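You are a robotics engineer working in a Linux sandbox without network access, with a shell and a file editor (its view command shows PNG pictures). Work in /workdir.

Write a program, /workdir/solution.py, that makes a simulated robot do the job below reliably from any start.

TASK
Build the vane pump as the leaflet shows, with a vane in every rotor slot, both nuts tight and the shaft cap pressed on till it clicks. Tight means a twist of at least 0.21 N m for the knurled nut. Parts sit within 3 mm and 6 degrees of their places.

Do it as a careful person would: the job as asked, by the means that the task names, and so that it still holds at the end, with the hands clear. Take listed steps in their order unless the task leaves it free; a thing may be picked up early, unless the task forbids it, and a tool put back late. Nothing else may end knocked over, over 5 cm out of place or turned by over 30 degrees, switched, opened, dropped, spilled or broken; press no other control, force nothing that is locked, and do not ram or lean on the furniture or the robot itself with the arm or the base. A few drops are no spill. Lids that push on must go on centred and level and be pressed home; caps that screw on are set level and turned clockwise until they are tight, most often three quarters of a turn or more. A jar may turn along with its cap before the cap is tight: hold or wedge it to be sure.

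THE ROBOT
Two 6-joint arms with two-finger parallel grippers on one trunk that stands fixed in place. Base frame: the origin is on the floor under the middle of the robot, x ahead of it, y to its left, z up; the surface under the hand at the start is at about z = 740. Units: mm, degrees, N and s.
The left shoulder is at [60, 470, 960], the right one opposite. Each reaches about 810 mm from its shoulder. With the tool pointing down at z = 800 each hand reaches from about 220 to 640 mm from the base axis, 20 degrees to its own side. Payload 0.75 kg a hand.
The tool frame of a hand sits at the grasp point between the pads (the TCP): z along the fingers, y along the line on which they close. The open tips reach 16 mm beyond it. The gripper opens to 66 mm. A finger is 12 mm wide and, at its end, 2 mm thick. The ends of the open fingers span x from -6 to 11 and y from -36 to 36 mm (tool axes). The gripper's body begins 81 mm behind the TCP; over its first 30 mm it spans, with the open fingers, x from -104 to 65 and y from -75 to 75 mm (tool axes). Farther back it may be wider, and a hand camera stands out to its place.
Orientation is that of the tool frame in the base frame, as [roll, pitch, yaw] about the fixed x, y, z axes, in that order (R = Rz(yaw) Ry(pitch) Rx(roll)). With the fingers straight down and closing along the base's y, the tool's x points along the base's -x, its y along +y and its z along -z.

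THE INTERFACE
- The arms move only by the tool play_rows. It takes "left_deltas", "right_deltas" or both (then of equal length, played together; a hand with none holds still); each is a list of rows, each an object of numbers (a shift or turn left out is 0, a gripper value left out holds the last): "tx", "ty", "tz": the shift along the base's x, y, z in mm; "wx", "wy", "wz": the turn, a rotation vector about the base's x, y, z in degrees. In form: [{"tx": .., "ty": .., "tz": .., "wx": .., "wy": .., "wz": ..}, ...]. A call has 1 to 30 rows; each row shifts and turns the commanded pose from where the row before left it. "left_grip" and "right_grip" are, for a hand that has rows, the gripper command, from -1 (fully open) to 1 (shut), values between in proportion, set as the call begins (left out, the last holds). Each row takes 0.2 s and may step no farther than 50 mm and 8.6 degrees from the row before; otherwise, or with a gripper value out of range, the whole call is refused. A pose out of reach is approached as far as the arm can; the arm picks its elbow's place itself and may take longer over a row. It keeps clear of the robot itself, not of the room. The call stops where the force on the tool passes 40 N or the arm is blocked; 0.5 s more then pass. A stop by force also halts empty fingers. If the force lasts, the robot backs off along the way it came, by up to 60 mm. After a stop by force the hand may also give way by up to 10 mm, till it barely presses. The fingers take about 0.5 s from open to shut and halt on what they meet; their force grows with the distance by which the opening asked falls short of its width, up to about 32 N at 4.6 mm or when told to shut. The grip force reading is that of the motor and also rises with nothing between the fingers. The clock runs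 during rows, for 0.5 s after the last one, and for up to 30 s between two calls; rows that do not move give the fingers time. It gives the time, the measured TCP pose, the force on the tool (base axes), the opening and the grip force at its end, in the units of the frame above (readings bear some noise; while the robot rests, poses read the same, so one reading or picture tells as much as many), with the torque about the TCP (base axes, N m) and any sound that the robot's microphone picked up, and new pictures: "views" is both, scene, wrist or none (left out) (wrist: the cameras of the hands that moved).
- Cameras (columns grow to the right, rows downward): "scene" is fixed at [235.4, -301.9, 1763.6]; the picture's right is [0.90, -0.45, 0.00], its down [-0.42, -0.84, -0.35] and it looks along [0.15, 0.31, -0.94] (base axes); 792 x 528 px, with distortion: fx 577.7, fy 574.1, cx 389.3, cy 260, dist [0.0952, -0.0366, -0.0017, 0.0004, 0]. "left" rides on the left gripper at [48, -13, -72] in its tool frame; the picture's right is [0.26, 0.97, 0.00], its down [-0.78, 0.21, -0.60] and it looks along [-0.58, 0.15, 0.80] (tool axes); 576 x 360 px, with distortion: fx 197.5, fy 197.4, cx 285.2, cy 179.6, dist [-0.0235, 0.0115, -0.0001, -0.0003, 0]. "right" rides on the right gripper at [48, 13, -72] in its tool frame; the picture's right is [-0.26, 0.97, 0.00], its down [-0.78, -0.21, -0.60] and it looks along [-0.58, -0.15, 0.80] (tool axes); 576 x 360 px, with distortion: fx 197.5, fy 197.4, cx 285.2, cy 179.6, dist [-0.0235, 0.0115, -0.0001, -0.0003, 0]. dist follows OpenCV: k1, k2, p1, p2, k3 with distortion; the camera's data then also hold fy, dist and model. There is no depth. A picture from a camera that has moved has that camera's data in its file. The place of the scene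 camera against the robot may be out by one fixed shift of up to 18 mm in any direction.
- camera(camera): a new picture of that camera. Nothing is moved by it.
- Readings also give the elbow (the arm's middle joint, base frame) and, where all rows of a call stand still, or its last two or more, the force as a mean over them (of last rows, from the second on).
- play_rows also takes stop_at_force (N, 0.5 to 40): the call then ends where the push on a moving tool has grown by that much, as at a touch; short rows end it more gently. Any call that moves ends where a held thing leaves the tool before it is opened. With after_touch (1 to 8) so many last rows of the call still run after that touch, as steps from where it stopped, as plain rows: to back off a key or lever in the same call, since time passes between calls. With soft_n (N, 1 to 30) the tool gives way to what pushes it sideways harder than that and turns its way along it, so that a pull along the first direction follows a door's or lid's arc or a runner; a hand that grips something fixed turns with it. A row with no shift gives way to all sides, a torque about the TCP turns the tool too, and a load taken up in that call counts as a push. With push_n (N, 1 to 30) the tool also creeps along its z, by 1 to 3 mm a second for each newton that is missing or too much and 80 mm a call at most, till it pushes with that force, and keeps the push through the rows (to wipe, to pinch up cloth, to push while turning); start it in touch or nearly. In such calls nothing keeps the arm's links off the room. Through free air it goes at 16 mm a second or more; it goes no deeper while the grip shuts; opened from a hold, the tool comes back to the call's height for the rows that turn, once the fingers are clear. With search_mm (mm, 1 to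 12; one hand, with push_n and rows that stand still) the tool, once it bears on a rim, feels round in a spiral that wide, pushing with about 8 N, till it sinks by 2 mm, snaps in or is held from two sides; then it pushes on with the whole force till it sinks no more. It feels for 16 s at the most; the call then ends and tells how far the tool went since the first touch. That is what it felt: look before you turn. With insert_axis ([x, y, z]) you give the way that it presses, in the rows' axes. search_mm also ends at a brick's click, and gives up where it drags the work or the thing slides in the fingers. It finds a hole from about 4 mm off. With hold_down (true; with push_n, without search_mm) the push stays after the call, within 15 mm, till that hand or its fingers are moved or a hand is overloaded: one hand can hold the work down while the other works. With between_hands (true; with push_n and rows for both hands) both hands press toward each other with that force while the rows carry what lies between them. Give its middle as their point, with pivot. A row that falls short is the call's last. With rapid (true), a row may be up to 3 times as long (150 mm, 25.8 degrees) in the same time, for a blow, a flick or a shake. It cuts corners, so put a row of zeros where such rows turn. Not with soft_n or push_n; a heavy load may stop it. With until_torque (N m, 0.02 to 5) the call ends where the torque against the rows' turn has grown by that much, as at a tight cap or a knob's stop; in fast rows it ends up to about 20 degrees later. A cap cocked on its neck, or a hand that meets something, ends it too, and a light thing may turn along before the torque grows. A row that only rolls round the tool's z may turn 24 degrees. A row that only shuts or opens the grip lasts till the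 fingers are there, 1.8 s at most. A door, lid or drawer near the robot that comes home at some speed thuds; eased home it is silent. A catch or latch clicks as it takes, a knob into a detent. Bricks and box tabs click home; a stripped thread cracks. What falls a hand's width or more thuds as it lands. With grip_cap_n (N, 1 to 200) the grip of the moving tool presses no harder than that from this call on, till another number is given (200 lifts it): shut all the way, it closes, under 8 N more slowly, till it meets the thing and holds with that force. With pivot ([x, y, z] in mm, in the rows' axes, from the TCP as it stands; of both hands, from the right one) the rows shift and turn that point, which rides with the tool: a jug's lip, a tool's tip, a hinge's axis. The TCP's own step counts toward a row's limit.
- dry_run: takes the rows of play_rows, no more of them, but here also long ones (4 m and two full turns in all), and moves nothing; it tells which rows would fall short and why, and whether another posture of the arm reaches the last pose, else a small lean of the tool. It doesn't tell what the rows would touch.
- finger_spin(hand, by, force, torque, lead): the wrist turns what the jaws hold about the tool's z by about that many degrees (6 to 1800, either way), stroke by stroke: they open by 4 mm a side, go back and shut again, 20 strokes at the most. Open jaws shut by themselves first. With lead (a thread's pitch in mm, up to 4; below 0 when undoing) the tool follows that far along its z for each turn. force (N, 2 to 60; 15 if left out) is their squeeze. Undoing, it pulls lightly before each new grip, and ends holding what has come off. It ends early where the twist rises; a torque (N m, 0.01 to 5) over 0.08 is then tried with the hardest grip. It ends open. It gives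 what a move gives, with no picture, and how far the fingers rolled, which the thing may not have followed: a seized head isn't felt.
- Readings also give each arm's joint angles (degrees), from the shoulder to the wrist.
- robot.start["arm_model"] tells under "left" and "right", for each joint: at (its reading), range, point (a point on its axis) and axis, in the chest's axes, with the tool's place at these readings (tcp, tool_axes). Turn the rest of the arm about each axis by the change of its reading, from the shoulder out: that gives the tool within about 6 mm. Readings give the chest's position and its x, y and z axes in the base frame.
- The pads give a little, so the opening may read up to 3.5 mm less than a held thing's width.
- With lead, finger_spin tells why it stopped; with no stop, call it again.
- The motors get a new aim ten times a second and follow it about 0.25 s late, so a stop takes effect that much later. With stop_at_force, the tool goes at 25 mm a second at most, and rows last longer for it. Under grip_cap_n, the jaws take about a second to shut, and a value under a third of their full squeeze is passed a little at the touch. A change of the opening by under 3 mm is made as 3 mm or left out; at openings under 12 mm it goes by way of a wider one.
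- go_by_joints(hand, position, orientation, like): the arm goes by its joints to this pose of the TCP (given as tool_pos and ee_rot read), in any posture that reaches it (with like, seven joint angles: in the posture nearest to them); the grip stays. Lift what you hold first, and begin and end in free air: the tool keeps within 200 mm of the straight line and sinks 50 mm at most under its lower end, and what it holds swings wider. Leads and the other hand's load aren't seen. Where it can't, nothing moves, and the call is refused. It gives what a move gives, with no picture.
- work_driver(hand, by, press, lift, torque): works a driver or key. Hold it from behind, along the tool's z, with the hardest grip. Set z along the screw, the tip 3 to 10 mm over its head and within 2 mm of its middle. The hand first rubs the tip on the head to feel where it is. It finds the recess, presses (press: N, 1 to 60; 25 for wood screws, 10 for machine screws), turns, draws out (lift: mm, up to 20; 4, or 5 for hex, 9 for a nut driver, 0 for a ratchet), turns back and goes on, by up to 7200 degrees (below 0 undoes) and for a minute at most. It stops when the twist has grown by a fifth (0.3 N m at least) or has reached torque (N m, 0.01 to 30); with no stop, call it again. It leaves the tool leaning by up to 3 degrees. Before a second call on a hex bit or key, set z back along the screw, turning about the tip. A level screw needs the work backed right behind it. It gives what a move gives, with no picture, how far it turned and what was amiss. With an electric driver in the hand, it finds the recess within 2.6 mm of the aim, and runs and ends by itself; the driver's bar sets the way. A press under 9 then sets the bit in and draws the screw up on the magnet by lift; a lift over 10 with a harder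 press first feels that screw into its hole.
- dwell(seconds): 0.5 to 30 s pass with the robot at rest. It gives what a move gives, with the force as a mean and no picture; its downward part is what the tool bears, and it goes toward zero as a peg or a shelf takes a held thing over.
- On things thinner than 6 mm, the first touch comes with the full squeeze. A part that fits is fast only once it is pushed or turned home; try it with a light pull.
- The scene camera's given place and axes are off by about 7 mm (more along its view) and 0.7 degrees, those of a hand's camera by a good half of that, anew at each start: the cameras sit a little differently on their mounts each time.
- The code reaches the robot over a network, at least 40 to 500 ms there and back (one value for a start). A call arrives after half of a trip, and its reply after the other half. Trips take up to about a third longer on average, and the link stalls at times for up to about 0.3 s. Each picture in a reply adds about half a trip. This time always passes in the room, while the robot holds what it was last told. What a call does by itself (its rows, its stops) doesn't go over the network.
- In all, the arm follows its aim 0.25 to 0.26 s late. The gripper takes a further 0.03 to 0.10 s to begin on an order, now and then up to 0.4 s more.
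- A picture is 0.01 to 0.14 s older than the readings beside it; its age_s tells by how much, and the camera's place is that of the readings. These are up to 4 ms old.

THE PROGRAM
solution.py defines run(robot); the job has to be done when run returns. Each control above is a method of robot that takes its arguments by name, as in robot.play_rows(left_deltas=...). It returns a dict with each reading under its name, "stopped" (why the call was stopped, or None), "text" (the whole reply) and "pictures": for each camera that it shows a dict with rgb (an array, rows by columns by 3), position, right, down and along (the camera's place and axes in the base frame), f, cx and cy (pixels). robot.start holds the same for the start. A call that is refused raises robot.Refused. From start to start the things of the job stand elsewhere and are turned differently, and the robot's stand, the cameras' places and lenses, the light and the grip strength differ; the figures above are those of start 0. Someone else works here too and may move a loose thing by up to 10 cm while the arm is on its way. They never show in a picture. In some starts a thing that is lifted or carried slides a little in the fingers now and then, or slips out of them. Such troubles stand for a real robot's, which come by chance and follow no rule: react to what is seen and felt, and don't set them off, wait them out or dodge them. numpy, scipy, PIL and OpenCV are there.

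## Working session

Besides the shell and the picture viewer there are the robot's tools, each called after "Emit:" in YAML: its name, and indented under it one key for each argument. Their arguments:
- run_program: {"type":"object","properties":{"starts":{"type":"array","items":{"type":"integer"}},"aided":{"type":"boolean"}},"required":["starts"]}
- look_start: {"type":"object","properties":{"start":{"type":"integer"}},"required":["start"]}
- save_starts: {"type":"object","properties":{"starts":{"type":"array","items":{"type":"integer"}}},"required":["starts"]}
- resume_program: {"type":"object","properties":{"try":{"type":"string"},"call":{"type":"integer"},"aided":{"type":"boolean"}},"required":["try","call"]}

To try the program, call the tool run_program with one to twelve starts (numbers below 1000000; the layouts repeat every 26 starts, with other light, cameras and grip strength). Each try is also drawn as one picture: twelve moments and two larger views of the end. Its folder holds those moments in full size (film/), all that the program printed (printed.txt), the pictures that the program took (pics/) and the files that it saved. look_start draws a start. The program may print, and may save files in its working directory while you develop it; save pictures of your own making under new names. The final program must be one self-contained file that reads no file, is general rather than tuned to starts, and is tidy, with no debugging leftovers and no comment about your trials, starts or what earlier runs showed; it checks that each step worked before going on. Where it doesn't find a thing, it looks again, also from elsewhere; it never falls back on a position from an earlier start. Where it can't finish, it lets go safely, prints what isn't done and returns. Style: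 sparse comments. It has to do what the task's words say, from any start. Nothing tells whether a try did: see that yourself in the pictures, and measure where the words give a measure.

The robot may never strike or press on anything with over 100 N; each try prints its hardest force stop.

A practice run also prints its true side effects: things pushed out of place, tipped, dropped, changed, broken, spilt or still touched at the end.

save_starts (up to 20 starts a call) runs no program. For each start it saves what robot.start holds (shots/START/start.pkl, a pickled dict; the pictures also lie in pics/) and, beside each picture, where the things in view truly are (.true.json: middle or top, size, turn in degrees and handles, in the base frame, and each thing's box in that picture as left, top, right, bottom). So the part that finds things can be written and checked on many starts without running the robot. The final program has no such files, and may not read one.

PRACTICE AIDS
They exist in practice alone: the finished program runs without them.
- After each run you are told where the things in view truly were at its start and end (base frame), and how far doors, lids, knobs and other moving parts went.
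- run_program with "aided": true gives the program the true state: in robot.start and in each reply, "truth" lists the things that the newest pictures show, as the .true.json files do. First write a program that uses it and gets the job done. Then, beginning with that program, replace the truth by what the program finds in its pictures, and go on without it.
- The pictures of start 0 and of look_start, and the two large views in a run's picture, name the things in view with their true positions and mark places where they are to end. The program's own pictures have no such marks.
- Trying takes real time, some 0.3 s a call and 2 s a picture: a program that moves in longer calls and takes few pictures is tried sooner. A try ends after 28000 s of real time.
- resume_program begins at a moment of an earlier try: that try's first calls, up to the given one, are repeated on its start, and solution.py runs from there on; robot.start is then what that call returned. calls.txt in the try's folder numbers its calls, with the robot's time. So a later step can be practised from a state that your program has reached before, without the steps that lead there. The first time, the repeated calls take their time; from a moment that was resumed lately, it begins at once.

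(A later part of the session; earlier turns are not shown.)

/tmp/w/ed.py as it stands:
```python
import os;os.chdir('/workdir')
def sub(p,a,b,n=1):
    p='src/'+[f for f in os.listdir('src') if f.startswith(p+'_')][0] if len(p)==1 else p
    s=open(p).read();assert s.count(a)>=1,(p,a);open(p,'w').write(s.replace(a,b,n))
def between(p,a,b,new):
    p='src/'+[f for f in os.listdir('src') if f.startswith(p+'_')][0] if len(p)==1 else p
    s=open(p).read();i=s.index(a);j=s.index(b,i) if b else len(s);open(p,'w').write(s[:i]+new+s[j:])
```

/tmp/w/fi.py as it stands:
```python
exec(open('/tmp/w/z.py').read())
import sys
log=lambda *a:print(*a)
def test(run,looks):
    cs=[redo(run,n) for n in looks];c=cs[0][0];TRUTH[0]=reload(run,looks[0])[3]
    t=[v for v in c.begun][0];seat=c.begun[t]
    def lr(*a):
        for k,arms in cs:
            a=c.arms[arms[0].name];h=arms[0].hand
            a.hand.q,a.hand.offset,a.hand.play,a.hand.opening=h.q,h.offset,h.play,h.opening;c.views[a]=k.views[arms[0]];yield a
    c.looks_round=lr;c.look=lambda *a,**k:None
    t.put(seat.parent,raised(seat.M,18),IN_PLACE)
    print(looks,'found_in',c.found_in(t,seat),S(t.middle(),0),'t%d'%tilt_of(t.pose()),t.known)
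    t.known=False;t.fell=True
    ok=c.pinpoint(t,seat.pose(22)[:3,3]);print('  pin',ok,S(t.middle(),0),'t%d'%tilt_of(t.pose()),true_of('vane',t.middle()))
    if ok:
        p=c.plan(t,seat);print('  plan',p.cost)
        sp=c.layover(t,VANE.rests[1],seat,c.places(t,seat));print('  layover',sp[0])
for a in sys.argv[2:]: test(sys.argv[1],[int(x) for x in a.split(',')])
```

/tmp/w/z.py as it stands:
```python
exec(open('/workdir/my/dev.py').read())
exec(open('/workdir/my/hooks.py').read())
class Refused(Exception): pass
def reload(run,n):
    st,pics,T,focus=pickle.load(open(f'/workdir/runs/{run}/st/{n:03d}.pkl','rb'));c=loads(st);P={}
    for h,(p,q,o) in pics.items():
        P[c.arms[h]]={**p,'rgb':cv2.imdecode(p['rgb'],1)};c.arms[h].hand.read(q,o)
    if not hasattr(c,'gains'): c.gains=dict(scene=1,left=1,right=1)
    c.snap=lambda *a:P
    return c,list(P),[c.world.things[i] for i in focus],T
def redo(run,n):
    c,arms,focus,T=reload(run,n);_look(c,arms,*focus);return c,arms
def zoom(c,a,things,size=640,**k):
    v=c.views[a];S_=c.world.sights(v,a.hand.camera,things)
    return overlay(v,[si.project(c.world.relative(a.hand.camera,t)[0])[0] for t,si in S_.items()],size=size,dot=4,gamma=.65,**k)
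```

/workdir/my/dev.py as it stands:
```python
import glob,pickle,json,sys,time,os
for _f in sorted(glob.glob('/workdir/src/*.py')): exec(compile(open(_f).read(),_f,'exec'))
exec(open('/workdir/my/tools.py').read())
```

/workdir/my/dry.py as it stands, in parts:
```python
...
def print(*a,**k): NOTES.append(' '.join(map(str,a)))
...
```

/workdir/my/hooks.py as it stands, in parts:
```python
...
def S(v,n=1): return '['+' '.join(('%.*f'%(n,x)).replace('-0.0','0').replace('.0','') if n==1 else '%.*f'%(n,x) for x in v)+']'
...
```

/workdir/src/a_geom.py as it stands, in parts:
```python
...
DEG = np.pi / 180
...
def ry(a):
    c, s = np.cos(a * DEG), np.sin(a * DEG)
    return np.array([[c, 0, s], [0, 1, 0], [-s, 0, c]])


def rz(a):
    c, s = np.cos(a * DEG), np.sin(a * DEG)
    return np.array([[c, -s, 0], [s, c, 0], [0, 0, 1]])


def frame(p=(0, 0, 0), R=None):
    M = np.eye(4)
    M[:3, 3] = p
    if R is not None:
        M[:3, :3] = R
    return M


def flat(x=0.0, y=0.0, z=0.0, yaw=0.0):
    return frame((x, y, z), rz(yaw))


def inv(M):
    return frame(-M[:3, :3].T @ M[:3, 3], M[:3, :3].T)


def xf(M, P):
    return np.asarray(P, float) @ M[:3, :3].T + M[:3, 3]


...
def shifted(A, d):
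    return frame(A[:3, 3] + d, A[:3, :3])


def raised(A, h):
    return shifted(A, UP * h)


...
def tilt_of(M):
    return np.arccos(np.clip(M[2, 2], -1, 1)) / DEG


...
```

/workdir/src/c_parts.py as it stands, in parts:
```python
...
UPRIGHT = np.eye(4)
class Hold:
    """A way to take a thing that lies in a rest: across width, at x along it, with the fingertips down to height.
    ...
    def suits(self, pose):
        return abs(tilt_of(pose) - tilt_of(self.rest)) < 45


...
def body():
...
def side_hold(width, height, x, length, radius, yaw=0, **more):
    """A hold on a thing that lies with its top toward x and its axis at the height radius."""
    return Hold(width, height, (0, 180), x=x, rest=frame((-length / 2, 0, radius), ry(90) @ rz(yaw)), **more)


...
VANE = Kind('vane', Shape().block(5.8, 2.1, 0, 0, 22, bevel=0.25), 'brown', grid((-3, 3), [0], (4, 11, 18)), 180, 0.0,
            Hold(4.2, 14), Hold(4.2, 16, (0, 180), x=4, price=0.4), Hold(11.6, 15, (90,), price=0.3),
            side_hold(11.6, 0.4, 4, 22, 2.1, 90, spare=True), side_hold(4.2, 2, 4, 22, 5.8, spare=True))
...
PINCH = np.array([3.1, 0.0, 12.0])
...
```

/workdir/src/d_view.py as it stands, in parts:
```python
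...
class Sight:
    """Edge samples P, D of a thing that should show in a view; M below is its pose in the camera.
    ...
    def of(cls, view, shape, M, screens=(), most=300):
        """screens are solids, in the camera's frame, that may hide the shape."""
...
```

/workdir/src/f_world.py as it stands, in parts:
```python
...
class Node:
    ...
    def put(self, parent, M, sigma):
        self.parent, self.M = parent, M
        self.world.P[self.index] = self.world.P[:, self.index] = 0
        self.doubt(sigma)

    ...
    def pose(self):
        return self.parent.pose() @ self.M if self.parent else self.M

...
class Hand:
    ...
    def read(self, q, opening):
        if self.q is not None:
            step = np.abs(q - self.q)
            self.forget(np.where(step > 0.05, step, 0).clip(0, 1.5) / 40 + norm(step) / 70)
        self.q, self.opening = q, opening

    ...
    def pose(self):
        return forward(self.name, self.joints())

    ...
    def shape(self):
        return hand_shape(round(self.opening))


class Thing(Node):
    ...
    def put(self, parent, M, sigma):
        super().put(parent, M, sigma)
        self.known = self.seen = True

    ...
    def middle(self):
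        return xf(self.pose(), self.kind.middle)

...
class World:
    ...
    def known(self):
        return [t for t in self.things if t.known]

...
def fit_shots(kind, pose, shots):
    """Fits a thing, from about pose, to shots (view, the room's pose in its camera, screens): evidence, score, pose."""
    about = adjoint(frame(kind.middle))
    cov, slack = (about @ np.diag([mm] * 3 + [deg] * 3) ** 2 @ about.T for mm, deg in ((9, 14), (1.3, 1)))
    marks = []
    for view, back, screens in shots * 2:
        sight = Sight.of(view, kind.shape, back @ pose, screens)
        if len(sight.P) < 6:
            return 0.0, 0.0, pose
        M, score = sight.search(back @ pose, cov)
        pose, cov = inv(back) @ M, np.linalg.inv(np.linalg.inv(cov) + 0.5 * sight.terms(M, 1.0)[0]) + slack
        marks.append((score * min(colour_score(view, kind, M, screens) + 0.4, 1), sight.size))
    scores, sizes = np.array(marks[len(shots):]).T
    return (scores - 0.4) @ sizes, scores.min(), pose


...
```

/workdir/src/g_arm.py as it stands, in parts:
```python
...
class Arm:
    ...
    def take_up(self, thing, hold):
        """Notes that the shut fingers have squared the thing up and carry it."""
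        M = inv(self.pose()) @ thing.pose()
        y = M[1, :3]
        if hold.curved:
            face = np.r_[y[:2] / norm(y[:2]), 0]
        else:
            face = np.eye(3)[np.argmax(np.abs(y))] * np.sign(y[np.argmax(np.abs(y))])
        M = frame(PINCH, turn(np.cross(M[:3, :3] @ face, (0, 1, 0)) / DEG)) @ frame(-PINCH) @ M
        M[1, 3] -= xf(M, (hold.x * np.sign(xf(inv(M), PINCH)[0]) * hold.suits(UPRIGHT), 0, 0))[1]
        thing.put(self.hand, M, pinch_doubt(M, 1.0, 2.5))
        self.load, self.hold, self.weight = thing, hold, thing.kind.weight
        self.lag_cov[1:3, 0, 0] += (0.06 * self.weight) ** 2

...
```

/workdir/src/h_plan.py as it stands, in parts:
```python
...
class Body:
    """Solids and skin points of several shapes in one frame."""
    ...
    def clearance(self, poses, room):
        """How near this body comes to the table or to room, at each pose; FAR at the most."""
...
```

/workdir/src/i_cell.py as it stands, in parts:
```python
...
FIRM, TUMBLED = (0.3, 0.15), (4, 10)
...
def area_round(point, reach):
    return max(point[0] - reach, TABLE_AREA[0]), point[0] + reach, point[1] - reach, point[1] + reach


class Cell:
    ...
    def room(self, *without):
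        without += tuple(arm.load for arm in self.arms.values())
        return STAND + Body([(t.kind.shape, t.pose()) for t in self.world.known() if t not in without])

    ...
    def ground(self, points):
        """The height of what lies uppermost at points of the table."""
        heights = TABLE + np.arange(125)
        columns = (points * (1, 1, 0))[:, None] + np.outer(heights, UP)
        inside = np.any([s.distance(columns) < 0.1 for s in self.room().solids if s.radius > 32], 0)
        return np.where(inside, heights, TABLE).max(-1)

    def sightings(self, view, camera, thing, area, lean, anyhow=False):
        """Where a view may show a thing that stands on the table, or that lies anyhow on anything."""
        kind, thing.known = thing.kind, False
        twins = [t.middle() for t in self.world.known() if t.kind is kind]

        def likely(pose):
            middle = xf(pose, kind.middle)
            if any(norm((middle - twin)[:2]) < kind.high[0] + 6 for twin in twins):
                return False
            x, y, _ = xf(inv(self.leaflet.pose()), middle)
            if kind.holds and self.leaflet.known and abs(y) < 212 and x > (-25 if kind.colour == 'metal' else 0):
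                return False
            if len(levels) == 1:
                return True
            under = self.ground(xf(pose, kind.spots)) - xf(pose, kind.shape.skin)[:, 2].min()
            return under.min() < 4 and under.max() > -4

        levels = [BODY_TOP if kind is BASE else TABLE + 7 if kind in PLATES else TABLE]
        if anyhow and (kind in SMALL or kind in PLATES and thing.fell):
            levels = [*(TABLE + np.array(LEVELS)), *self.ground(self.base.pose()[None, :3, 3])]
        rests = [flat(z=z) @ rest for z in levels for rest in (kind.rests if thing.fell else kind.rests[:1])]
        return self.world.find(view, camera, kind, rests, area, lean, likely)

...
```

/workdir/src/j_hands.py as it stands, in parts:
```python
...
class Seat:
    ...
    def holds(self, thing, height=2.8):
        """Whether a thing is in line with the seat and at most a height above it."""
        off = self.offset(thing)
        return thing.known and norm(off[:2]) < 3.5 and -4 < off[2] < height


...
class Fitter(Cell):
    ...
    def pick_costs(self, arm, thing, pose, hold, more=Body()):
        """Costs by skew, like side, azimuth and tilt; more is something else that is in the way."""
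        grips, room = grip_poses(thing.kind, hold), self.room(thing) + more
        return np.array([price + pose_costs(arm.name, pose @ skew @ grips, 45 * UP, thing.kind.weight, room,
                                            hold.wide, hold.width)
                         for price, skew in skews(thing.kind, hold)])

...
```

View /workdir/my/a.png

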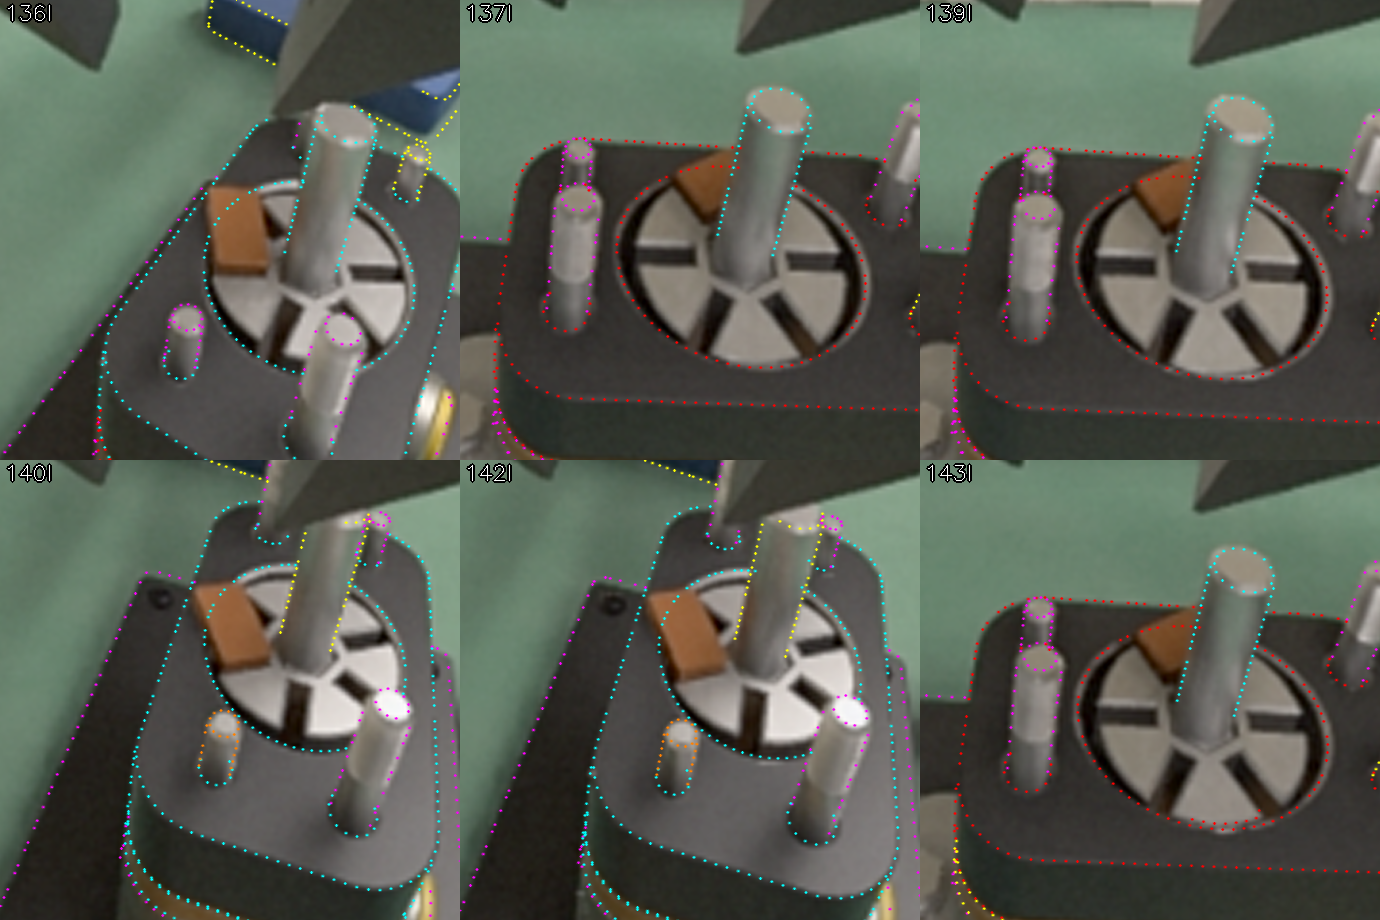

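```bash
cd /workdir && export OMP_NUM_THREADS=1 && cat > /tmp/w/fi2.py <<'E'
exec(open('/tmp/w/z.py').read())
log=lambda *a:print(*a)
c,arms=redo('046_start232',136);t=c.vanes[0];TRUTH[0]=reload('046_start232',136)[3]
print([(t.kind.name,[round(s.radius) for s in t.kind.shape.solids]) for t in (c.ring,c.rotor,c.bronze,c.shaft,c.base,c.cover,c.tray,c.board)])
t.known=False;t.fell=True
print(c.ground(xf(c.base.pose(),np.array([(0,0,0),(0,15,0),(0,26,0),(30,0,0),(15,0,0.)]))))
for n in (136,137,139,140):
    c,arms=redo('046_start232',n);a=arms[0];t=c.vanes[0];t.known=False;t.fell=True
    f=c.sightings(c.views[a],a.hand.camera,t,area_round(np.array([497,1,834.]),45),TUMBLED,True)
    print(n,[('%.2f'%s,S(xf(p,VANE.middle),0),'t%d'%tilt_of(p),int(l[2,3])) for s,p,l in f[:7]])
E
python /tmp/w/fi2.py; sed -n '/    def candidates/,/    def find/p' src/f_world.py; sed -n '/^class Kind/,/^def side_hold/p' src/c_parts.py
```

```text
[('cam ring', [57]), ('rotor', [32]), ('bronze plate', [56]), ('shaft', [10, 13, 15, 23]), ('pump body', [56, 58, 105, 75, 30, 4, 16, 30, 4, 16]), ('cover', [56, 20]), ('tray', [128]), ('board', [158, 90, 90, 90, 90])]
[832. 832. 832. 832. 832.]
136 [('0.79', '[501 -7 834]', 't92', 834), ('0.55', '[499 0 842]', 't10', 832), ('0.37', '[501 -4 838]', 't93', 837)]
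137 [('0.49', '[499 -1 836]', 't78', 834), ('0.45', '[479 8 846]', 't11', 832), ('0.42', '[500 -6 837]', 't92', 837), ('0.26', '[460 -10 843]', 't5', 832)]
139 [('0.47', '[499 -1 835]', 't79', 834), ('0.44', '[486 2 842]', 't23', 832), ('0.00', '[500 -8 840]', 't85', 837)]
140 [('0.65', '[501 -6 834]', 't91', 834), ('0.47', '[503 -6 839]', 't89', 837), ('0.28', '[505 14 846]', 't16', 832), ('0.22', '[466 36 846]', 't16', 832)]
    def candidates(self, view, camera, kind, rest, area, count):
        """Poses, turned about the vertical from rest, where the picture has the kind's colour: (value, pose)."""
        spots, skin = xf(rest, kind.spots), xf(rest, kind.shape.skin)
        spots = spots[spots[:, 2] < TABLE + 30] if kind is LEAFLET else spots
        level, spots = spots[:, 2].mean(), spots[:, :2]
        step = float(np.clip(kind.radius / 14, 1.5, 5))
        pad = norm(skin[:, :2], axis=1).max() + 14
        x, y = np.meshgrid(np.arange(area[0] - pad, area[1] + pad, step), np.arange(area[2] - pad, area[3] + pad, step))
        points, eye = np.stack([x, y, 0 * x + level], -1), camera.pose()[:3, 3]
        C = xf(inv(camera.pose()), points)
        like = np.where(view.shows(C), view.sample(view.likeness(kind.colour), C), 0.25).astype(np.float32)
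        lit = like > 0.3
        behind = C[lit] * (eye[2] - TABLE) / (eye[2] - level)
        like[lit] *= 1 - 0.6 * hidden(self.solids_but(camera, BOARD, TRAY), np.zeros(3), behind)
        like = cv2.GaussianBlur(like, (0, 0), 1.0)
        ground = view.ground_edges(xf(inv(camera.pose()), points)) if kind is BRONZE else None
        rim = np.array([(skin[np.argmax(skin @ d)] + 11 * d)[:2] for d in FACES[:16]])
        if kind is LEAFLET:
            rim = np.r_[spots - (22, 0), [(4, -222), (4, 222)] * 2]
        period = kind.period if tilt_of(rest) < 10 or tilt_of(rest) > 170 else 360
        yaws = np.arange(-30, 31, 5) if kind is LEAFLET else np.arange(0, period, 10 if kind.radius > 80 else 15) - 180
        best, best_yaw, n = np.full(like.shape, -1, np.float32), np.zeros(like.shape), int(pad / step) + 4
        for yaw in yaws if len(yaws) else [0]:
            kernel = np.zeros((2 * n + 1,) * 2, np.float32)
            for P, weight in ((spots, 1), (rim, -0.7)):
                u, v = (P @ rz(yaw)[:2, :2].T / step + n + 0.5).astype(int).T
                np.add.at(kernel, (v, u), weight / len(P))
            value = cv2.filter2D(like, -1, kernel)
            if kind is BRONZE:
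                value = 0.4 * value + outline_match(ground, kind.shape.P @ rz(yaw).T, kind.shape.D @ rz(yaw).T, step, n)
            best_yaw[value > best] = yaw
            best = np.maximum(best, value)
        inside = (x > area[0]) & (x < area[1]) & (y > area[2]) & (y < area[3])
        v, u = np.nonzero((best >= cv2.dilate(best, np.ones((9, 9)))) & inside & (best > 0.16))
        return [(best[v[i], u[i]], flat(x[v[i], u[i]], y[v[i], u[i]], 0, best_yaw[v[i], u[i]]) @ rest)
                for i in np.argsort(-best[v, u])[:count]]

    def find(self, view, camera, kind, rests, area, lean, likely, count=6):
class Kind:
    """A kind of thing. Its frame stands at the middle of its foot; spots are points of its colour.

    It looks the same turned by period (0: round). Its rests are the ways it can lie, upright first."""

    def __init__(self, name, shape, colour, spots, period, weight=0.0, *holds):
        self.name, self.shape, self.colour, self.period = name, shape, colour, period
        self.spots, self.weight, self.holds = np.array(spots, float), weight, holds
        self.rests = list({rest.tobytes(): rest for rest in [UPRIGHT] + [hold.rest for hold in holds]}.values())
        self.low, self.high = shape.skin.min(0), shape.skin.max(0)
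        self.height = self.high[2]
        self.middle = (self.low + self.high) / 2
        self.radius = norm(self.high - self.middle)
        self.slant = max(3, 100 / self.radius)

    def attitude(self, pose):
        """Which of its own directions is up at a pose, with those that look alike taken as one."""
        x, y, z = pose[2, :3]
        return np.array([abs(x), abs(y), z]) if self.period == 180 else np.array([np.hypot(x, y), 0, z])

    def level(self, pose, height):
        """The nearest pose in which it rests on level ground at a height."""
        rest = min(self.rests, key=lambda r: norm(self.attitude(r) - self.attitude(pose)))
        return flat(*xf(pose, self.middle)[:2], height, heading(pose[:3, :3] @ rest[0, :3])) @ rest

    def depth(self, hold):
        """How far the fingertips reach down past the top."""
        return xf(hold.rest, self.shape.skin)[:, 2].max() - hold.height


def grid(xs, ys, zs):
    return list(itertools.product(xs, ys, zs))


def plate(height, bevel, bore=None, ports=False):
    s = Shape().block(48, 29, 15.5, 0, height, bevel=bevel)
    for z in (0, height):
        for stud, dowel in zip(STUDS, DOWELS):
            s.arc(stud, 4.4, z).arc(dowel, 3.2, z)
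        if bore:
            s.arc((0, 0), bore[0], z, r2=bore[1])
        for x, y, _ in grid((-15, 15), (-8.8, 8.8), [0] * ports):
            s.arc((x, y), 2.2, z)
    return s


def body():
    s = Shape().block(48, 29, 15.5, -10.5, 0, edges='ts', bevel=0.2).block(47, 28, 15, -47, -10.5, edges='')
    s.block(87.3, 57.2, 4.5, -62, -47, edges='t').block(71, 25, 10, -47, -38, edges='').arc((0, 0), 7.1, 0)
    for stud, dowel, side in zip(STUDS, DOWELS, (1, -1)):
        s.rod(3.8, 0, STUD_TOP - 1.5, stud, 's').rod(2.75, STUD_TOP - 1.5, STUD_TOP, stud, 't').arc(dowel, 3.05, 0)
        s.block(11, 5, 0, -35, -13, (19 * side, -34), edges='')
        s.path([(19.1 * side + 9.5 * np.cos(a), -39.7, 9.5 * np.sin(a) - 24.1) for a in np.arange(0, 361, 15) * DEG])
        s.path([(x * side, -29.1, z) for x, z in zip((10.8, 27.1, 27.1, 10.8, 10.8), (-2.8, -2.8, -10.4, -10.4, -2.8))])
    return s


def rotor():
    s = Shape().rod(21.5, 0, 22, edges='s', bevel=0.3)
    for k in range(6):
        M = flat(yaw=60 * k)
        s.arc((0, 0), 21.2, 21.7, 60 * k + 8, 60 * k + 52).arc((0, 0), 21.2, 0.3, 60 * k + 7, 60 * k + 53)
        s.path(xf(M, [(21, 2.5, 21.7), (9.5, 2.5, 21.7), (9.5, -2.5, 21.7), (21, -2.5, 21.7)]))
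        s.path(xf(M, [(6.4, 3.6, 21.7), (6.4, -3.6, 21.7)]))
        for side in (2.3, -2.3):
            s.path(xf(M, [(21.4, side, 1), (21.4, side, 21)]))
    return s


def shaft():
    s = Shape().rod(5.1, 0, 13, edges='bs').rod(7, 13, 30, bevel=0.3).rod(6.7, 30, 52, edges='s')
    return s.rod(5.8, 52, 94, edges='ts', bevel=0.5)


def board():
    s = Shape().block(124, 98, 0, 0, 10)
    for x in (-89, -41, 41, 89):
        s.block(4, 90, 0, 10, 18, (x, 0), edges='t')
    return s


def tray():
    s = Shape().block(110, 64.3, 5.5, 0, 26, (0, -0.7), bevel=0.3)
    return s.arc((-90, 39), 4, 26).arc((-50, 39), 4, 26).arc((0, 39), 8, 26)


def leaflet():
    corners = [(x, y, z) for x, z in ((0, 0), (149, 257)) for y in (-210, 210)]
    s = Shape().path([corners[k] for k in (0, 1, 3, 2, 0)]).hull(corners + [(200, -210, 0), (200, 210, 0)])
    s.skin = np.vstack([s.skin, s.P[::4]])
    return s


def stand():
    """The robot's own stand, which the hands have to keep clear of."""
    s = Shape().block(190, 650, 0, TABLE, 850, (-8, 0), edges='')
    s.skin = np.array(grid([182], range(-650, 651, 15), [850]), float)
    return s.rod(70, TABLE, 1010, (60, 470), '').rod(70, TABLE, 1010, (60, -470), '')


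def round_holds(width, height):
    return [Hold(width, height, curved=True, roll=roll, price=abs(roll) / 12, spare=bool(roll))
            for roll in (0, 8, -8, 15, -15)]


def side_hold(width, height, x, length, radius, yaw=0, **more):
```

```bash
cd /workdir && sed -n '/^def side_hold/,/^BRONZE/p' src/c_parts.py; sed -n '/^def hand_shape/,/^$/p' src/*.py; grep -n "fit_shots" src/*.py
```

```text
def side_hold(width, height, x, length, radius, yaw=0, **more):
    """A hold on a thing that lies with its top toward x and its axis at the height radius."""
    return Hold(width, height, (0, 180), x=x, rest=frame((-length / 2, 0, radius), ry(90) @ rz(yaw)), **more)


def tumbled_holds(width, x, length):
    return (side_hold(width, width / 2 - 6.5, x, length, width / 2, curved=True, spare=True),
            Hold(width, 2, curved=True, spare=True, rest=frame(UP * length, rx(180))))


def plate_holds(low, height, boss=0.0):
    """Across the width of a plate that lies upright, stands on an end or lies upside down."""
    return (Hold(58, low), side_hold(58, 41.4, low + 6.6 - height / 2, height, 48, spare=True),
            Hold(58, low + boss, spare=True, rest=frame(UP * height, ry(180))))


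def plate_spots(z):
    return grid((-40, -24, 0, 24, 40), (-22, 22), [z]) + grid((-42, -28, 28, 42), [0], [z])


BASE = Kind('pump body', body(), 'dark',
            grid((-75, -40, 0, 40, 75), (-51, 49), [-47]) + grid((-80, 80), (-30, 0, 30), [-47]), 180)
TRAY = Kind('tray', tray(), 'blue', grid(range(-100, 101, 40), (-56, -20, 10, 56), [26]), 360)
BOARD = Kind('board', board(), 'wood', grid((-114, -65, -15, 15, 65, 114), (-92, -50, 0, 50, 92), [10]), 180)
LEAFLET = Kind('leaflet', leaflet(), 'paper',
               [(0.58 * z, y, z) for z in (8, 60, 120, 180) for y in range(-195, 196, 65)], 360)
PIN = Kind('dowel pin', Shape().rod(3, 0, 56, bevel=0.35), 'metal', grid([0], [0], range(4, 56, 6)), 0, 0.1,
           Hold(6, 45, curved=True), side_hold(6, 0.4, 15, 56, 3, curved=True))
SHAFT = Kind('shaft', shaft(), 'metal', grid([0], [0], range(5, 94, 7)), 60, 0.8,
             Hold(11.6, 70, range(0, 60, 10), True), side_hold(11.6, 1, 15, 94, 7, curved=True))
ROTOR = Kind('rotor', rotor(), 'metal', [rz(30 + 60 * k) @ (15, 0, 22) for k in range(6)], 60, 2.2,
             Hold(43, 10, (-10, 0, 10), True), tumbled_holds(43, 2, 22)[0])
VANE = Kind('vane', Shape().block(5.8, 2.1, 0, 0, 22, bevel=0.25), 'brown', grid((-3, 3), [0], (4, 11, 18)), 180, 0.0,
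            Hold(4.2, 14), Hold(4.2, 16, (0, 180), x=4, price=0.4), Hold(11.6, 15, (90,), price=0.3),
            side_hold(11.6, 0.4, 4, 22, 2.1, 90, spare=True), side_hold(4.2, 2, 4, 22, 5.8, spare=True))
BRONZE = Kind('bronze plate', plate(8, 0.3, (7.5, 7.5), True), 'bronze', plate_spots(8), 180, 3.4, *plate_holds(1, 8))
def hand_shape(opening):
    s = Shape()
    for side in (1, -1):
        def finger(points):
            return (np.array(points, float) + (0, opening / 2, 0)) * (1, side, 1)
        s.path(finger([(8.6, 3.3, 14.0), (17.7, 23.4, -32.0)])).path(finger([(-2.6, 0.2, 13.9), (-25.7, 6.7, -50.2)]))
        s.path(finger([(7.2, -0.05, 16.3), (-0.8, -0.05, 16.3)]))
        waist = grid((19.4, -22.3), (5.7, 27.2), [-40.5])
        tip = grid((8.1, -1.8), (0, 2.1), [16.3])
        s.hull(finger(np.vstack(np.linspace(tip, waist, 17))))
        knuckle = ((29, -44), (36, -56), (35, -72), (20, -84), (-32, -65), (-28, -84))
        s.hull(finger(waist + [(x, y, z) for x, z in knuckle for y in (6, 32)]))
    s.hull(grid((-34, 27), (-77, 77), (-79, -130))).hull(grid((30, 68), (-25, 25), (-70, -102)))
    return s.hull(grid((-109, -30), (-30, 30), (-80, -160))).hull(grid((-40, 40), (-40, 40), (-130, -230)))

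src/f_world.py:332:def fit_shots(kind, pose, shots):
src/i_cell.py:216:        fits = {t: fit_shots(t.kind, pose @ flat(z=thing.kind.spots[0, 2] - t.kind.spots[0, 2]), shots) for t in alike}
src/i_cell.py:254:        fits = [fit_shots(kind, pose, shots[::way]) for pose, way in guesses]
```

```bash
cd /workdir && export OMP_NUM_THREADS=1 && cat > /tmp/w/ly.py <<'E'
exec(open('/tmp/w/z.py').read())
c,arms=redo('046_start232',136);t=c.vanes[0];seat=c.begun[t]
rest=VANE.rests[1]
H=[VANE.holds[3],side_hold(11.6,0.4,9,22,2.1,90,spare=True),side_hold(11.6,0.4,-9,22,2.1,90,spare=True),Hold(22,0.4,(90,-90),rest=rest,spare=True,x=1e-3)]
rng=np.random.default_rng(0);body=Body([(VANE.shape,np.eye(4))]);room=c.room(t)
out=[]
for dx in (0,50):
  B=shifted(c.base.pose(),(dx-0,0,0));c.base.put(None,B,np.zeros(6));room=c.room(t);n=0
  while n<25:
    a=rng.uniform(0,360);r=rng.uniform(12,28);p=B@flat(r*np.cos(a*DEG),r*np.sin(a*DEG),30,rng.uniform(0,360))@rest
    if body.clearance(raised(p,1)[None],room)[0]<0.5: continue
    n+=1;t.put(None,p,np.zeros(6))
    out.append([min(c.pick_costs(arm,t,p,h).min() for arm in c.arms.values()) for h in H])
out=np.array(out);ok=out<6
print(ok.mean(0),'first',ok[:,0].mean(),'+ends',ok[:,:3].any(1).mean(),'+len',ok[:,[0,3]].any(1).mean(),'all',ok.any(1).mean())
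E
time python /tmp/w/ly.py
```

```text
[0.5  0.42 0.42 0.44] first 0.5 +ends 0.6 +len 0.76 all 0.78
real	0m4.212s
user	0m4.104s
sys	0m0.060s
```

```bash
cd /workdir && export OMP_NUM_THREADS=1 && cat > /tmp/w/e2.py <<'E'
exec(open('/tmp/w/ed.py').read())
sub('f','def fit_shots(kind, pose, shots):','def fit_shots(kind, pose, shots, spread=(9, 14)):')
sub('f','for mm, deg in ((9, 14), (1.3, 1)))','for mm, deg in (spread, (1.3, 1)))')
sub('i','''        fits = [fit_shots(kind, pose, shots[::way]) for pose, way in guesses]
''','''        fits = [fit_shots(kind, pose, shots[::way], spread) for pose, way in guesses for spread in ((9, 14), (3, 3))]
''')
sub('i','''        twins = [t.middle() for t in self.world.known() if t.kind is kind]
''','''        twins = [t.middle() for t in self.world.known() if t.kind is kind and t.parent is not self.rotor]
''')
sub('c','''side_hold(4.2, 2, 4, 22, 5.8, spare=True))
''','''side_hold(4.2, 2, 4, 22, 5.8, spare=True),
            Hold(22, 0.4, (90, -90), price=1, spare=True, rest=lying(22, 2.1, 90)))
''')
sub('c','''def side_hold(width, height, x, length, radius, yaw=0, **more):
    """A hold on a thing that lies with its top toward x and its axis at the height radius."""
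    return Hold(width, height, (0, 180), x=x, rest=frame((-length / 2, 0, radius), ry(90) @ rz(yaw)), **more)
''','''def lying(length, radius, yaw=0):
    """The rest of a thing that lies with its top toward x and its axis at the height radius."""
    return frame((-length / 2, 0, radius), ry(90) @ rz(yaw))


def side_hold(width, height, x, *rest, **more):
    return Hold(width, height, (0, 180), x=x, rest=lying(*rest), **more)
''')
sub('g','''        M[1, 3] -= xf(M, (hold.x * np.sign(xf(inv(M), PINCH)[0]) * hold.suits(UPRIGHT), 0, 0))[1]
''','''        aside = hold.x * np.sign(xf(inv(M), PINCH)[0]) * hold.suits(UPRIGHT)
        M[1, 3] -= xf(M, (aside, 0, thing.kind.middle[2]))[1]
''')
E
python /tmp/w/e2.py; python /tmp/w/fi.py 046_start232 136,137 139,140 142,143 145,146 148,149 | grep -v flush
```

```text
   in [0.40 0.65 0.55 0.48 0.55]
   in [0.40 0.56 0.51 0.42 0.27]
[136, 137] found_in True [497 0 825] t0 True
   fits 15/0.65/t6/8 15/0.65/t6/8 14/0.63/t10/4 14/0.63/t10/4 11/0.80/t39/-11
  pin True [467 -14 854] t10 TRUE [497 1 834] yaw 31 tilt 89
  plan 5.021629247414249
  layover inf
   in [0.40 0.59 0.57 0.45 0.27]
   in [0.40 0.59 0.45 0.45 0.43]
[139, 140] found_in True [497 1 825] t0 True
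   fits 13/0.86/t91/-2 13/0.86/t91/-2 10/0.60/t9/2 10/0.60/t9/2 9/0.72/t37/-11
  pin True [501 -6 834] t89 TRUE [497 1 834] yaw 31 tilt 89
  plan inf
  layover inf
   in [0.40 0.48 0.48 0.39 0.38 0.50]
   in [0.40 0.57 0.55 0.42 0.24 0.24]
[142, 143] found_in True [497 1 825] t0 True
   fits 11/0.76/t98/-3 11/0.76/t98/-3 10/0.75/t99/-5 10/0.75/t99/-5 6/0.60/t93/-3
  pin True [501 -5 834] t81 TRUE [497 1 834] yaw 31 tilt 89
  plan inf
  layover inf
   in [0.40 0.55 0.51 0.39 0.28]
   in [0.40 0.54 0.43 0.46 0.45]
[145, 146] found_in True [497 1 825] t0 True
   fits 11/0.79/t93/-3 11/0.79/t93/-3 9/0.63/t3/-3 9/0.63/t3/-3 8/0.58/t86/2
  pin True [500 -6 834] t89 TRUE [497 1 834] yaw 31 tilt 89
  plan inf
  layover inf
   in [0.40 0.56 0.45 0.41 0.40 0.54]
   in [0.40 0.59 0.55 0.47 0.25 0.25]
[148, 149] found_in True [497 1 825] t0 True
   fits 9/0.81/t37/-11 9/0.81/t37/-11 9/0.73/t29/-11 9/0.73/t29/-11 9/0.59/t77/-1
  pin True [498 0 837] t76 TRUE [497 1 834] yaw 31 tilt 89
  plan inf
  layover inf
```

```bash
cd /workdir && sed -n '/^class Sight/,$p' src/d_view.py; sed -n '/    def match/,/    def observe/p;/^def colour_score/,/^def fit_shots/p' src/f_world.py; sed -n '/    def likeness/,/^    def /p' src/d_view.py
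```

```text
class Sight:
    """Edge samples P, D of a thing that should show in a view; M below is its pose in the camera.

    If a colour is given, the edges should have it on one side at least."""

    def __init__(self, view, P, D, weight, colour=None):
        self.view, self.P, self.D, self.weight, self.colour = view, P, D, weight, colour
        self.size = weight.sum()

    @classmethod
    def of(cls, view, shape, M, screens=(), most=300):
        """screens are solids, in the camera's frame, that may hide the shape."""
        eye = inv(M)[:3, 3]
        P, D = shape.outline(eye)
        keep = view.shows(xf(M, P)) & ~hidden(shape.solids, eye, P)
        P, D = P[keep], D[keep]
        length = view.normals(xf(M, P), D @ M[:3, :3].T)[2]
        step = max(2.0, length.sum() / most)
        keep = np.diff(np.floor(np.cumsum(length) / step), prepend=0) > 0
        keep[keep] = ~hidden(screens, np.zeros(3), xf(M, P[keep]))
        return cls(view, P[keep], D[keep], np.clip(length[keep], step, max(step, 6.0)) / 4)

    def project(self, M):
        return self.view.normals(xf(M, self.P), self.D @ M[:3, :3].T)[:2]

    def score(self, M, spread=1.0):
        """Share of the edges that the picture bears out."""
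        if len(self.P) < 4:
            return 0.0
        uv, n = self.project(M)
        score = np.average(self.view.edges_near(uv, n, spread)[1], weights=self.weight)
        if self.colour:
            sides = self.view.at(self.view.likeness(self.colour), np.array([uv + 2 * n, uv - 2 * n]))
            score *= min(np.average(sides.max(0), weights=self.weight) + 0.12, 1)
        return score

    def slopes(self, M, n):
        """How far each sample moves along n for a small shift and turn of the thing in its own axes."""
        C = xf(M, self.P)
        a = n * self.view.K[[0, 1], [0, 1]] / C[:, 2:]
        a = np.c_[a, -(a * C[:, :2]).sum(1) / C[:, 2]] @ M[:3, :3]
        return np.c_[a, np.cross(self.P, a) * DEG]

    def blur(self, M, cov):
        """How many pixels the edges may be off, given the pose's covariance."""
        J = self.slopes(M, self.project(M)[1])
        return np.sqrt(np.percentile(((J @ cov) * J).sum(1), 80).clip(0))

    def terms(self, M, spread):
        uv, n = self.project(M)
        offset, trust = self.view.edges_near(uv, n, spread)
        J = self.slopes(M, n)
        w = trust * self.weight / (0.6 + 0.5 * spread ** 2)
        return J.T @ (J * w[:, None]), J.T @ (w * offset)

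    def settle(self, M, prior, cov, spreads):
        """Pose near M that fits the edges best, drawn toward prior by its covariance."""
        for spread in spreads:
            H, g = self.terms(M, spread)
            M = M @ nudge(np.linalg.solve(np.eye(6) + cov @ H, cov @ g - local_delta(prior, M)))
        return M

    def shifts(self, M, reach, count=3):
        """Poses like M, shifted in the picture by up to reach, that lie best on its edges: (score, pose)."""
        uv, n = self.project(M)
        field = cv2.copyMakeBorder(self.view.field, reach, reach, reach, reach, cv2.BORDER_CONSTANT)
        windows = np.lib.stride_tricks.sliding_window_view(field, (2 * reach + 1,) * 2, axis=(0, 1))
        u, v = np.clip(uv.round(), 0, self.view.size - 1).astype(int).T
        direction = np.c_[n[:, 0] ** 2 - n[:, 1] ** 2, 2 * n[:, 0] * n[:, 1]] * (self.weight / self.size)[:, None]
        total = cv2.GaussianBlur(np.tensordot(direction.astype(np.float32), windows[v, u], 2), (0, 0), 0.9)
        v, u = np.nonzero(total >= cv2.dilate(total, np.ones((5, 5))))
        found, middle = [], uv.mean(0)
        for i in np.argsort(-total[v, u])[:count]:
            a, b = (r / norm(r) for r in self.view.rays([middle, middle + (u[i] - reach, v[i] - reach)]))
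            found.append((total[v[i], u[i]], frame(R=turn(np.cross(a, b) / DEG)) @ M))
        return found

    def search(self, prior, cov, tries=4):
        """The pose within the prior's covariance that the picture bears out best, and its score."""
        blur, starts = self.blur(prior, cov), [prior]
        information = np.linalg.inv(cov + np.eye(6) * 1e-3)

        def surprise(M):
            d = local_delta(prior, M)
            return d @ information @ d

        if blur > 1.6:
            J = self.slopes(prior, self.project(prior)[1])
            n = self.project(prior)[1]
            J -= n @ np.linalg.lstsq(n, J, rcond=1e-3)[0]
            root = np.linalg.cholesky(cov + np.eye(6) * 1e-6)
            _, warp, modes = np.linalg.svd(J @ root / np.sqrt(len(J)), full_matrices=False)
            steps = [np.linspace(-2.2, 2.2, 2 * min(int(w / 1.3), most) + 1) if w > 1.3 else [0]
                     for w, most in zip(warp, (3, 1))]
            found = []
            for a in itertools.product(*steps):
                for value, M in self.shifts(prior @ nudge(root @ modes[:2].T @ a), int(min(3 * blur + 2, 45))):
                    found.append((value - 0.004 * np.dot(a, a), M))
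            starts += [M for _, M in sorted(found, key=lambda f: -f[0])[:tries]]
        wide = min(max(blur, 1.3), 3.0)
        poses = [self.settle(M, prior, cov, (wide, wide, 0.5 * wide + 0.6, 1.3, 1.1)) for M in starts]
        scores = [self.score(M) - surprise(M) * min(0.006, 0.25 / self.size) for M in poses]
        return poses[int(np.argmax(scores))], max(scores)


    def match(self, view, camera, group):
        """Where a view has a group of things that lie firmly together: (the first one's pose, score, size), or None."""
        sights, lead = self.sights(view, camera, group), group[0]
        if sum(s.size for s in sights.values()) < 7:
            return None
        M, A = self.relative(camera, lead)
        inner = {t: inv(lead.pose()) @ t.pose() for t in sights}
        whole = Sight(view, np.vstack([xf(inner[t], s.P) for t, s in sights.items()]),
                      np.vstack([s.D @ inner[t][:3, :3].T for t, s in sights.items()]),
                      np.concatenate([s.weight for s in sights.values()]), VANE.colour if lead.kind is VANE else None)
        return *whole.search(M, A @ self.P @ A.T + FLOOR), whole.size

    def accept(self, view, camera, group, M):
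        for t, sight in self.absorb(camera, group[0], M, lambda: self.sights(view, camera, group)).items():
            score = sight.score(self.relative(camera, t)[0])
            t.score = (t.score * t.size + score * sight.size) / (t.size + sight.size)
            t.size += sight.size

    def observe(self, view, camera, group, least, *wideners):
def colour_score(view, kind, M, screens):
    C = xf(M, kind.spots)
    C = C[view.shows(C) & ~hidden(screens, np.zeros(3), C)]
    return view.sample(view.likeness(kind.colour), C).mean() if len(C) >= 0.25 * len(kind.spots) else 0.0


def fit_shots(kind, pose, shots, spread=(9, 14)):
    def likeness(self, colour):
        if colour not in self.colours:
            off = sum(((c - m) / s) ** 2 for c, m, s in zip(self.tints, *COLOURS[colour]))
            self.colours[colour] = 1 / (1 + (off / 4) ** 3)
        return self.colours[colour]

    def at(self, image, uv):
```

```bash
cd /workdir && export OMP_NUM_THREADS=1 && cat > /tmp/w/e3.py <<'E'
exec(open('/tmp/w/ed.py').read())
sub('d','def of(cls, view, shape, M, screens=(), most=300):','def of(cls, view, shape, M, screens=(), most=300, colour=None):')
sub('d','max(step, 6.0)) / 4)','max(step, 6.0)) / 4, colour)')
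sub('f','VANE.colour if lead.kind is VANE else None)','lead.kind.edge_colour)')
sub('f','''        sight = Sight.of(view, kind.shape, back @ pose, screens)
        if len(sight.P) < 6:
            return 0.0, 0.0, pose
''','''        sight = Sight.of(view, kind.shape, back @ pose, screens, colour=kind.edge_colour)
        if len(sight.P) < 6:
            return 0.0, 0.0, pose
''')
sub('c','''        self.slant = max(3, 100 / self.radius)
''','''        self.slant = max(3, 100 / self.radius)
        self.edge_colour = colour if colour == 'brown' else None
''')
E
python /tmp/w/e3.py; python /tmp/w/fi.py 046_start232 136,137 139,140 142,143 145,146 148,149 | grep -v "flush\|  in "
```

```text
[136, 137] found_in True [497 0 825] t0 True
   fits 8/0.57/t74/1 8/0.57/t74/1 6/0.54/t76/-1 6/0.54/t76/-1 5/0.56/t39/-11
  pin True [495 1 840] t74 TRUE [497 1 834] yaw 31 tilt 89
  plan inf
  layover inf
[139, 140] found_in True [497 1 825] t0 True
   fits 13/0.86/t91/-2 13/0.86/t91/-2 9/0.72/t37/-11 9/0.72/t37/-11 7/0.53/t9/2
  pin True [501 -6 834] t89 TRUE [497 1 834] yaw 31 tilt 89
  plan inf
  layover inf
[142, 143] found_in True [497 1 825] t0 True
   fits 11/0.76/t98/-3 11/0.76/t98/-3 10/0.75/t99/-5 10/0.75/t99/-5 4/0.51/t93/-3
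  pin True [501 -5 834] t81 TRUE [497 1 834] yaw 31 tilt 89
  plan inf
  layover inf
[145, 146] found_in True [497 1 825] t0 True
   fits 11/0.79/t93/-3 11/0.79/t93/-3 9/0.63/t3/-3 9/0.63/t3/-3 8/0.57/t86/2
  pin True [500 -6 834] t89 TRUE [497 1 834] yaw 31 tilt 89
  plan inf
  layover inf
[148, 149] found_in True [497 1 825] t0 True
   fits 7/0.56/t75/1 7/0.56/t75/1 7/0.55/t77/-1 7/0.55/t77/-1 3/0.47/t26/-3
  pin True [495 1 840] t75 TRUE [497 1 834] yaw 31 tilt 89
  plan inf
  layover inf
```

```bash
cd /workdir && export OMP_NUM_THREADS=1 && cat >> /tmp/w/fi.py <<'E'
E
sed -i "s/        p=c.plan(t,seat);/        print(S(local_delta(c.base.pose(),frame(t.middle()))[:3]),S(c.base.pose()[:3,3]),S(t.pose()[:3,2],2),[['%.1f'%c.pick_costs(a,t,t.pose(),h).min() for h in VANE.holds[3:]] for a in c.arms.values()]);p=c.plan(t,seat);/" /tmp/w/fi.py;  python /tmp/w/fi.py 046_start232 139,140 145,146 | grep -v "flush\|  in "
```

```text
[139, 140] found_in True [497 1 825] t0 True
   fits 13/0.86/t91/-2 13/0.86/t91/-2 9/0.72/t37/-11 9/0.72/t37/-11 7/0.53/t9/2
  pin True [501 -6 834] t89 TRUE [497 1 834] yaw 31 tilt 89
[-1.5 17.1 31.8] [483.5 -7.2 802.3] [0.51 -0.86 0.00] [['inf', 'inf', 'inf'], ['inf', 'inf', 'inf']]
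  plan inf
  layover inf
[145, 146] found_in True [497 1 825] t0 True
   fits 11/0.79/t93/-3 11/0.79/t93/-3 9/0.63/t3/-3 9/0.63/t3/-3 8/0.57/t86/2
  pin True [500 -6 834] t89 TRUE [497 1 834] yaw 31 tilt 89
[-1 16.2 31.8] [483.5 -7.1 802.3] [0.50 -0.87 0.00] [['inf', 'inf', 'inf'], ['inf', 'inf', 'inf']]
  plan inf
  layover inf
```

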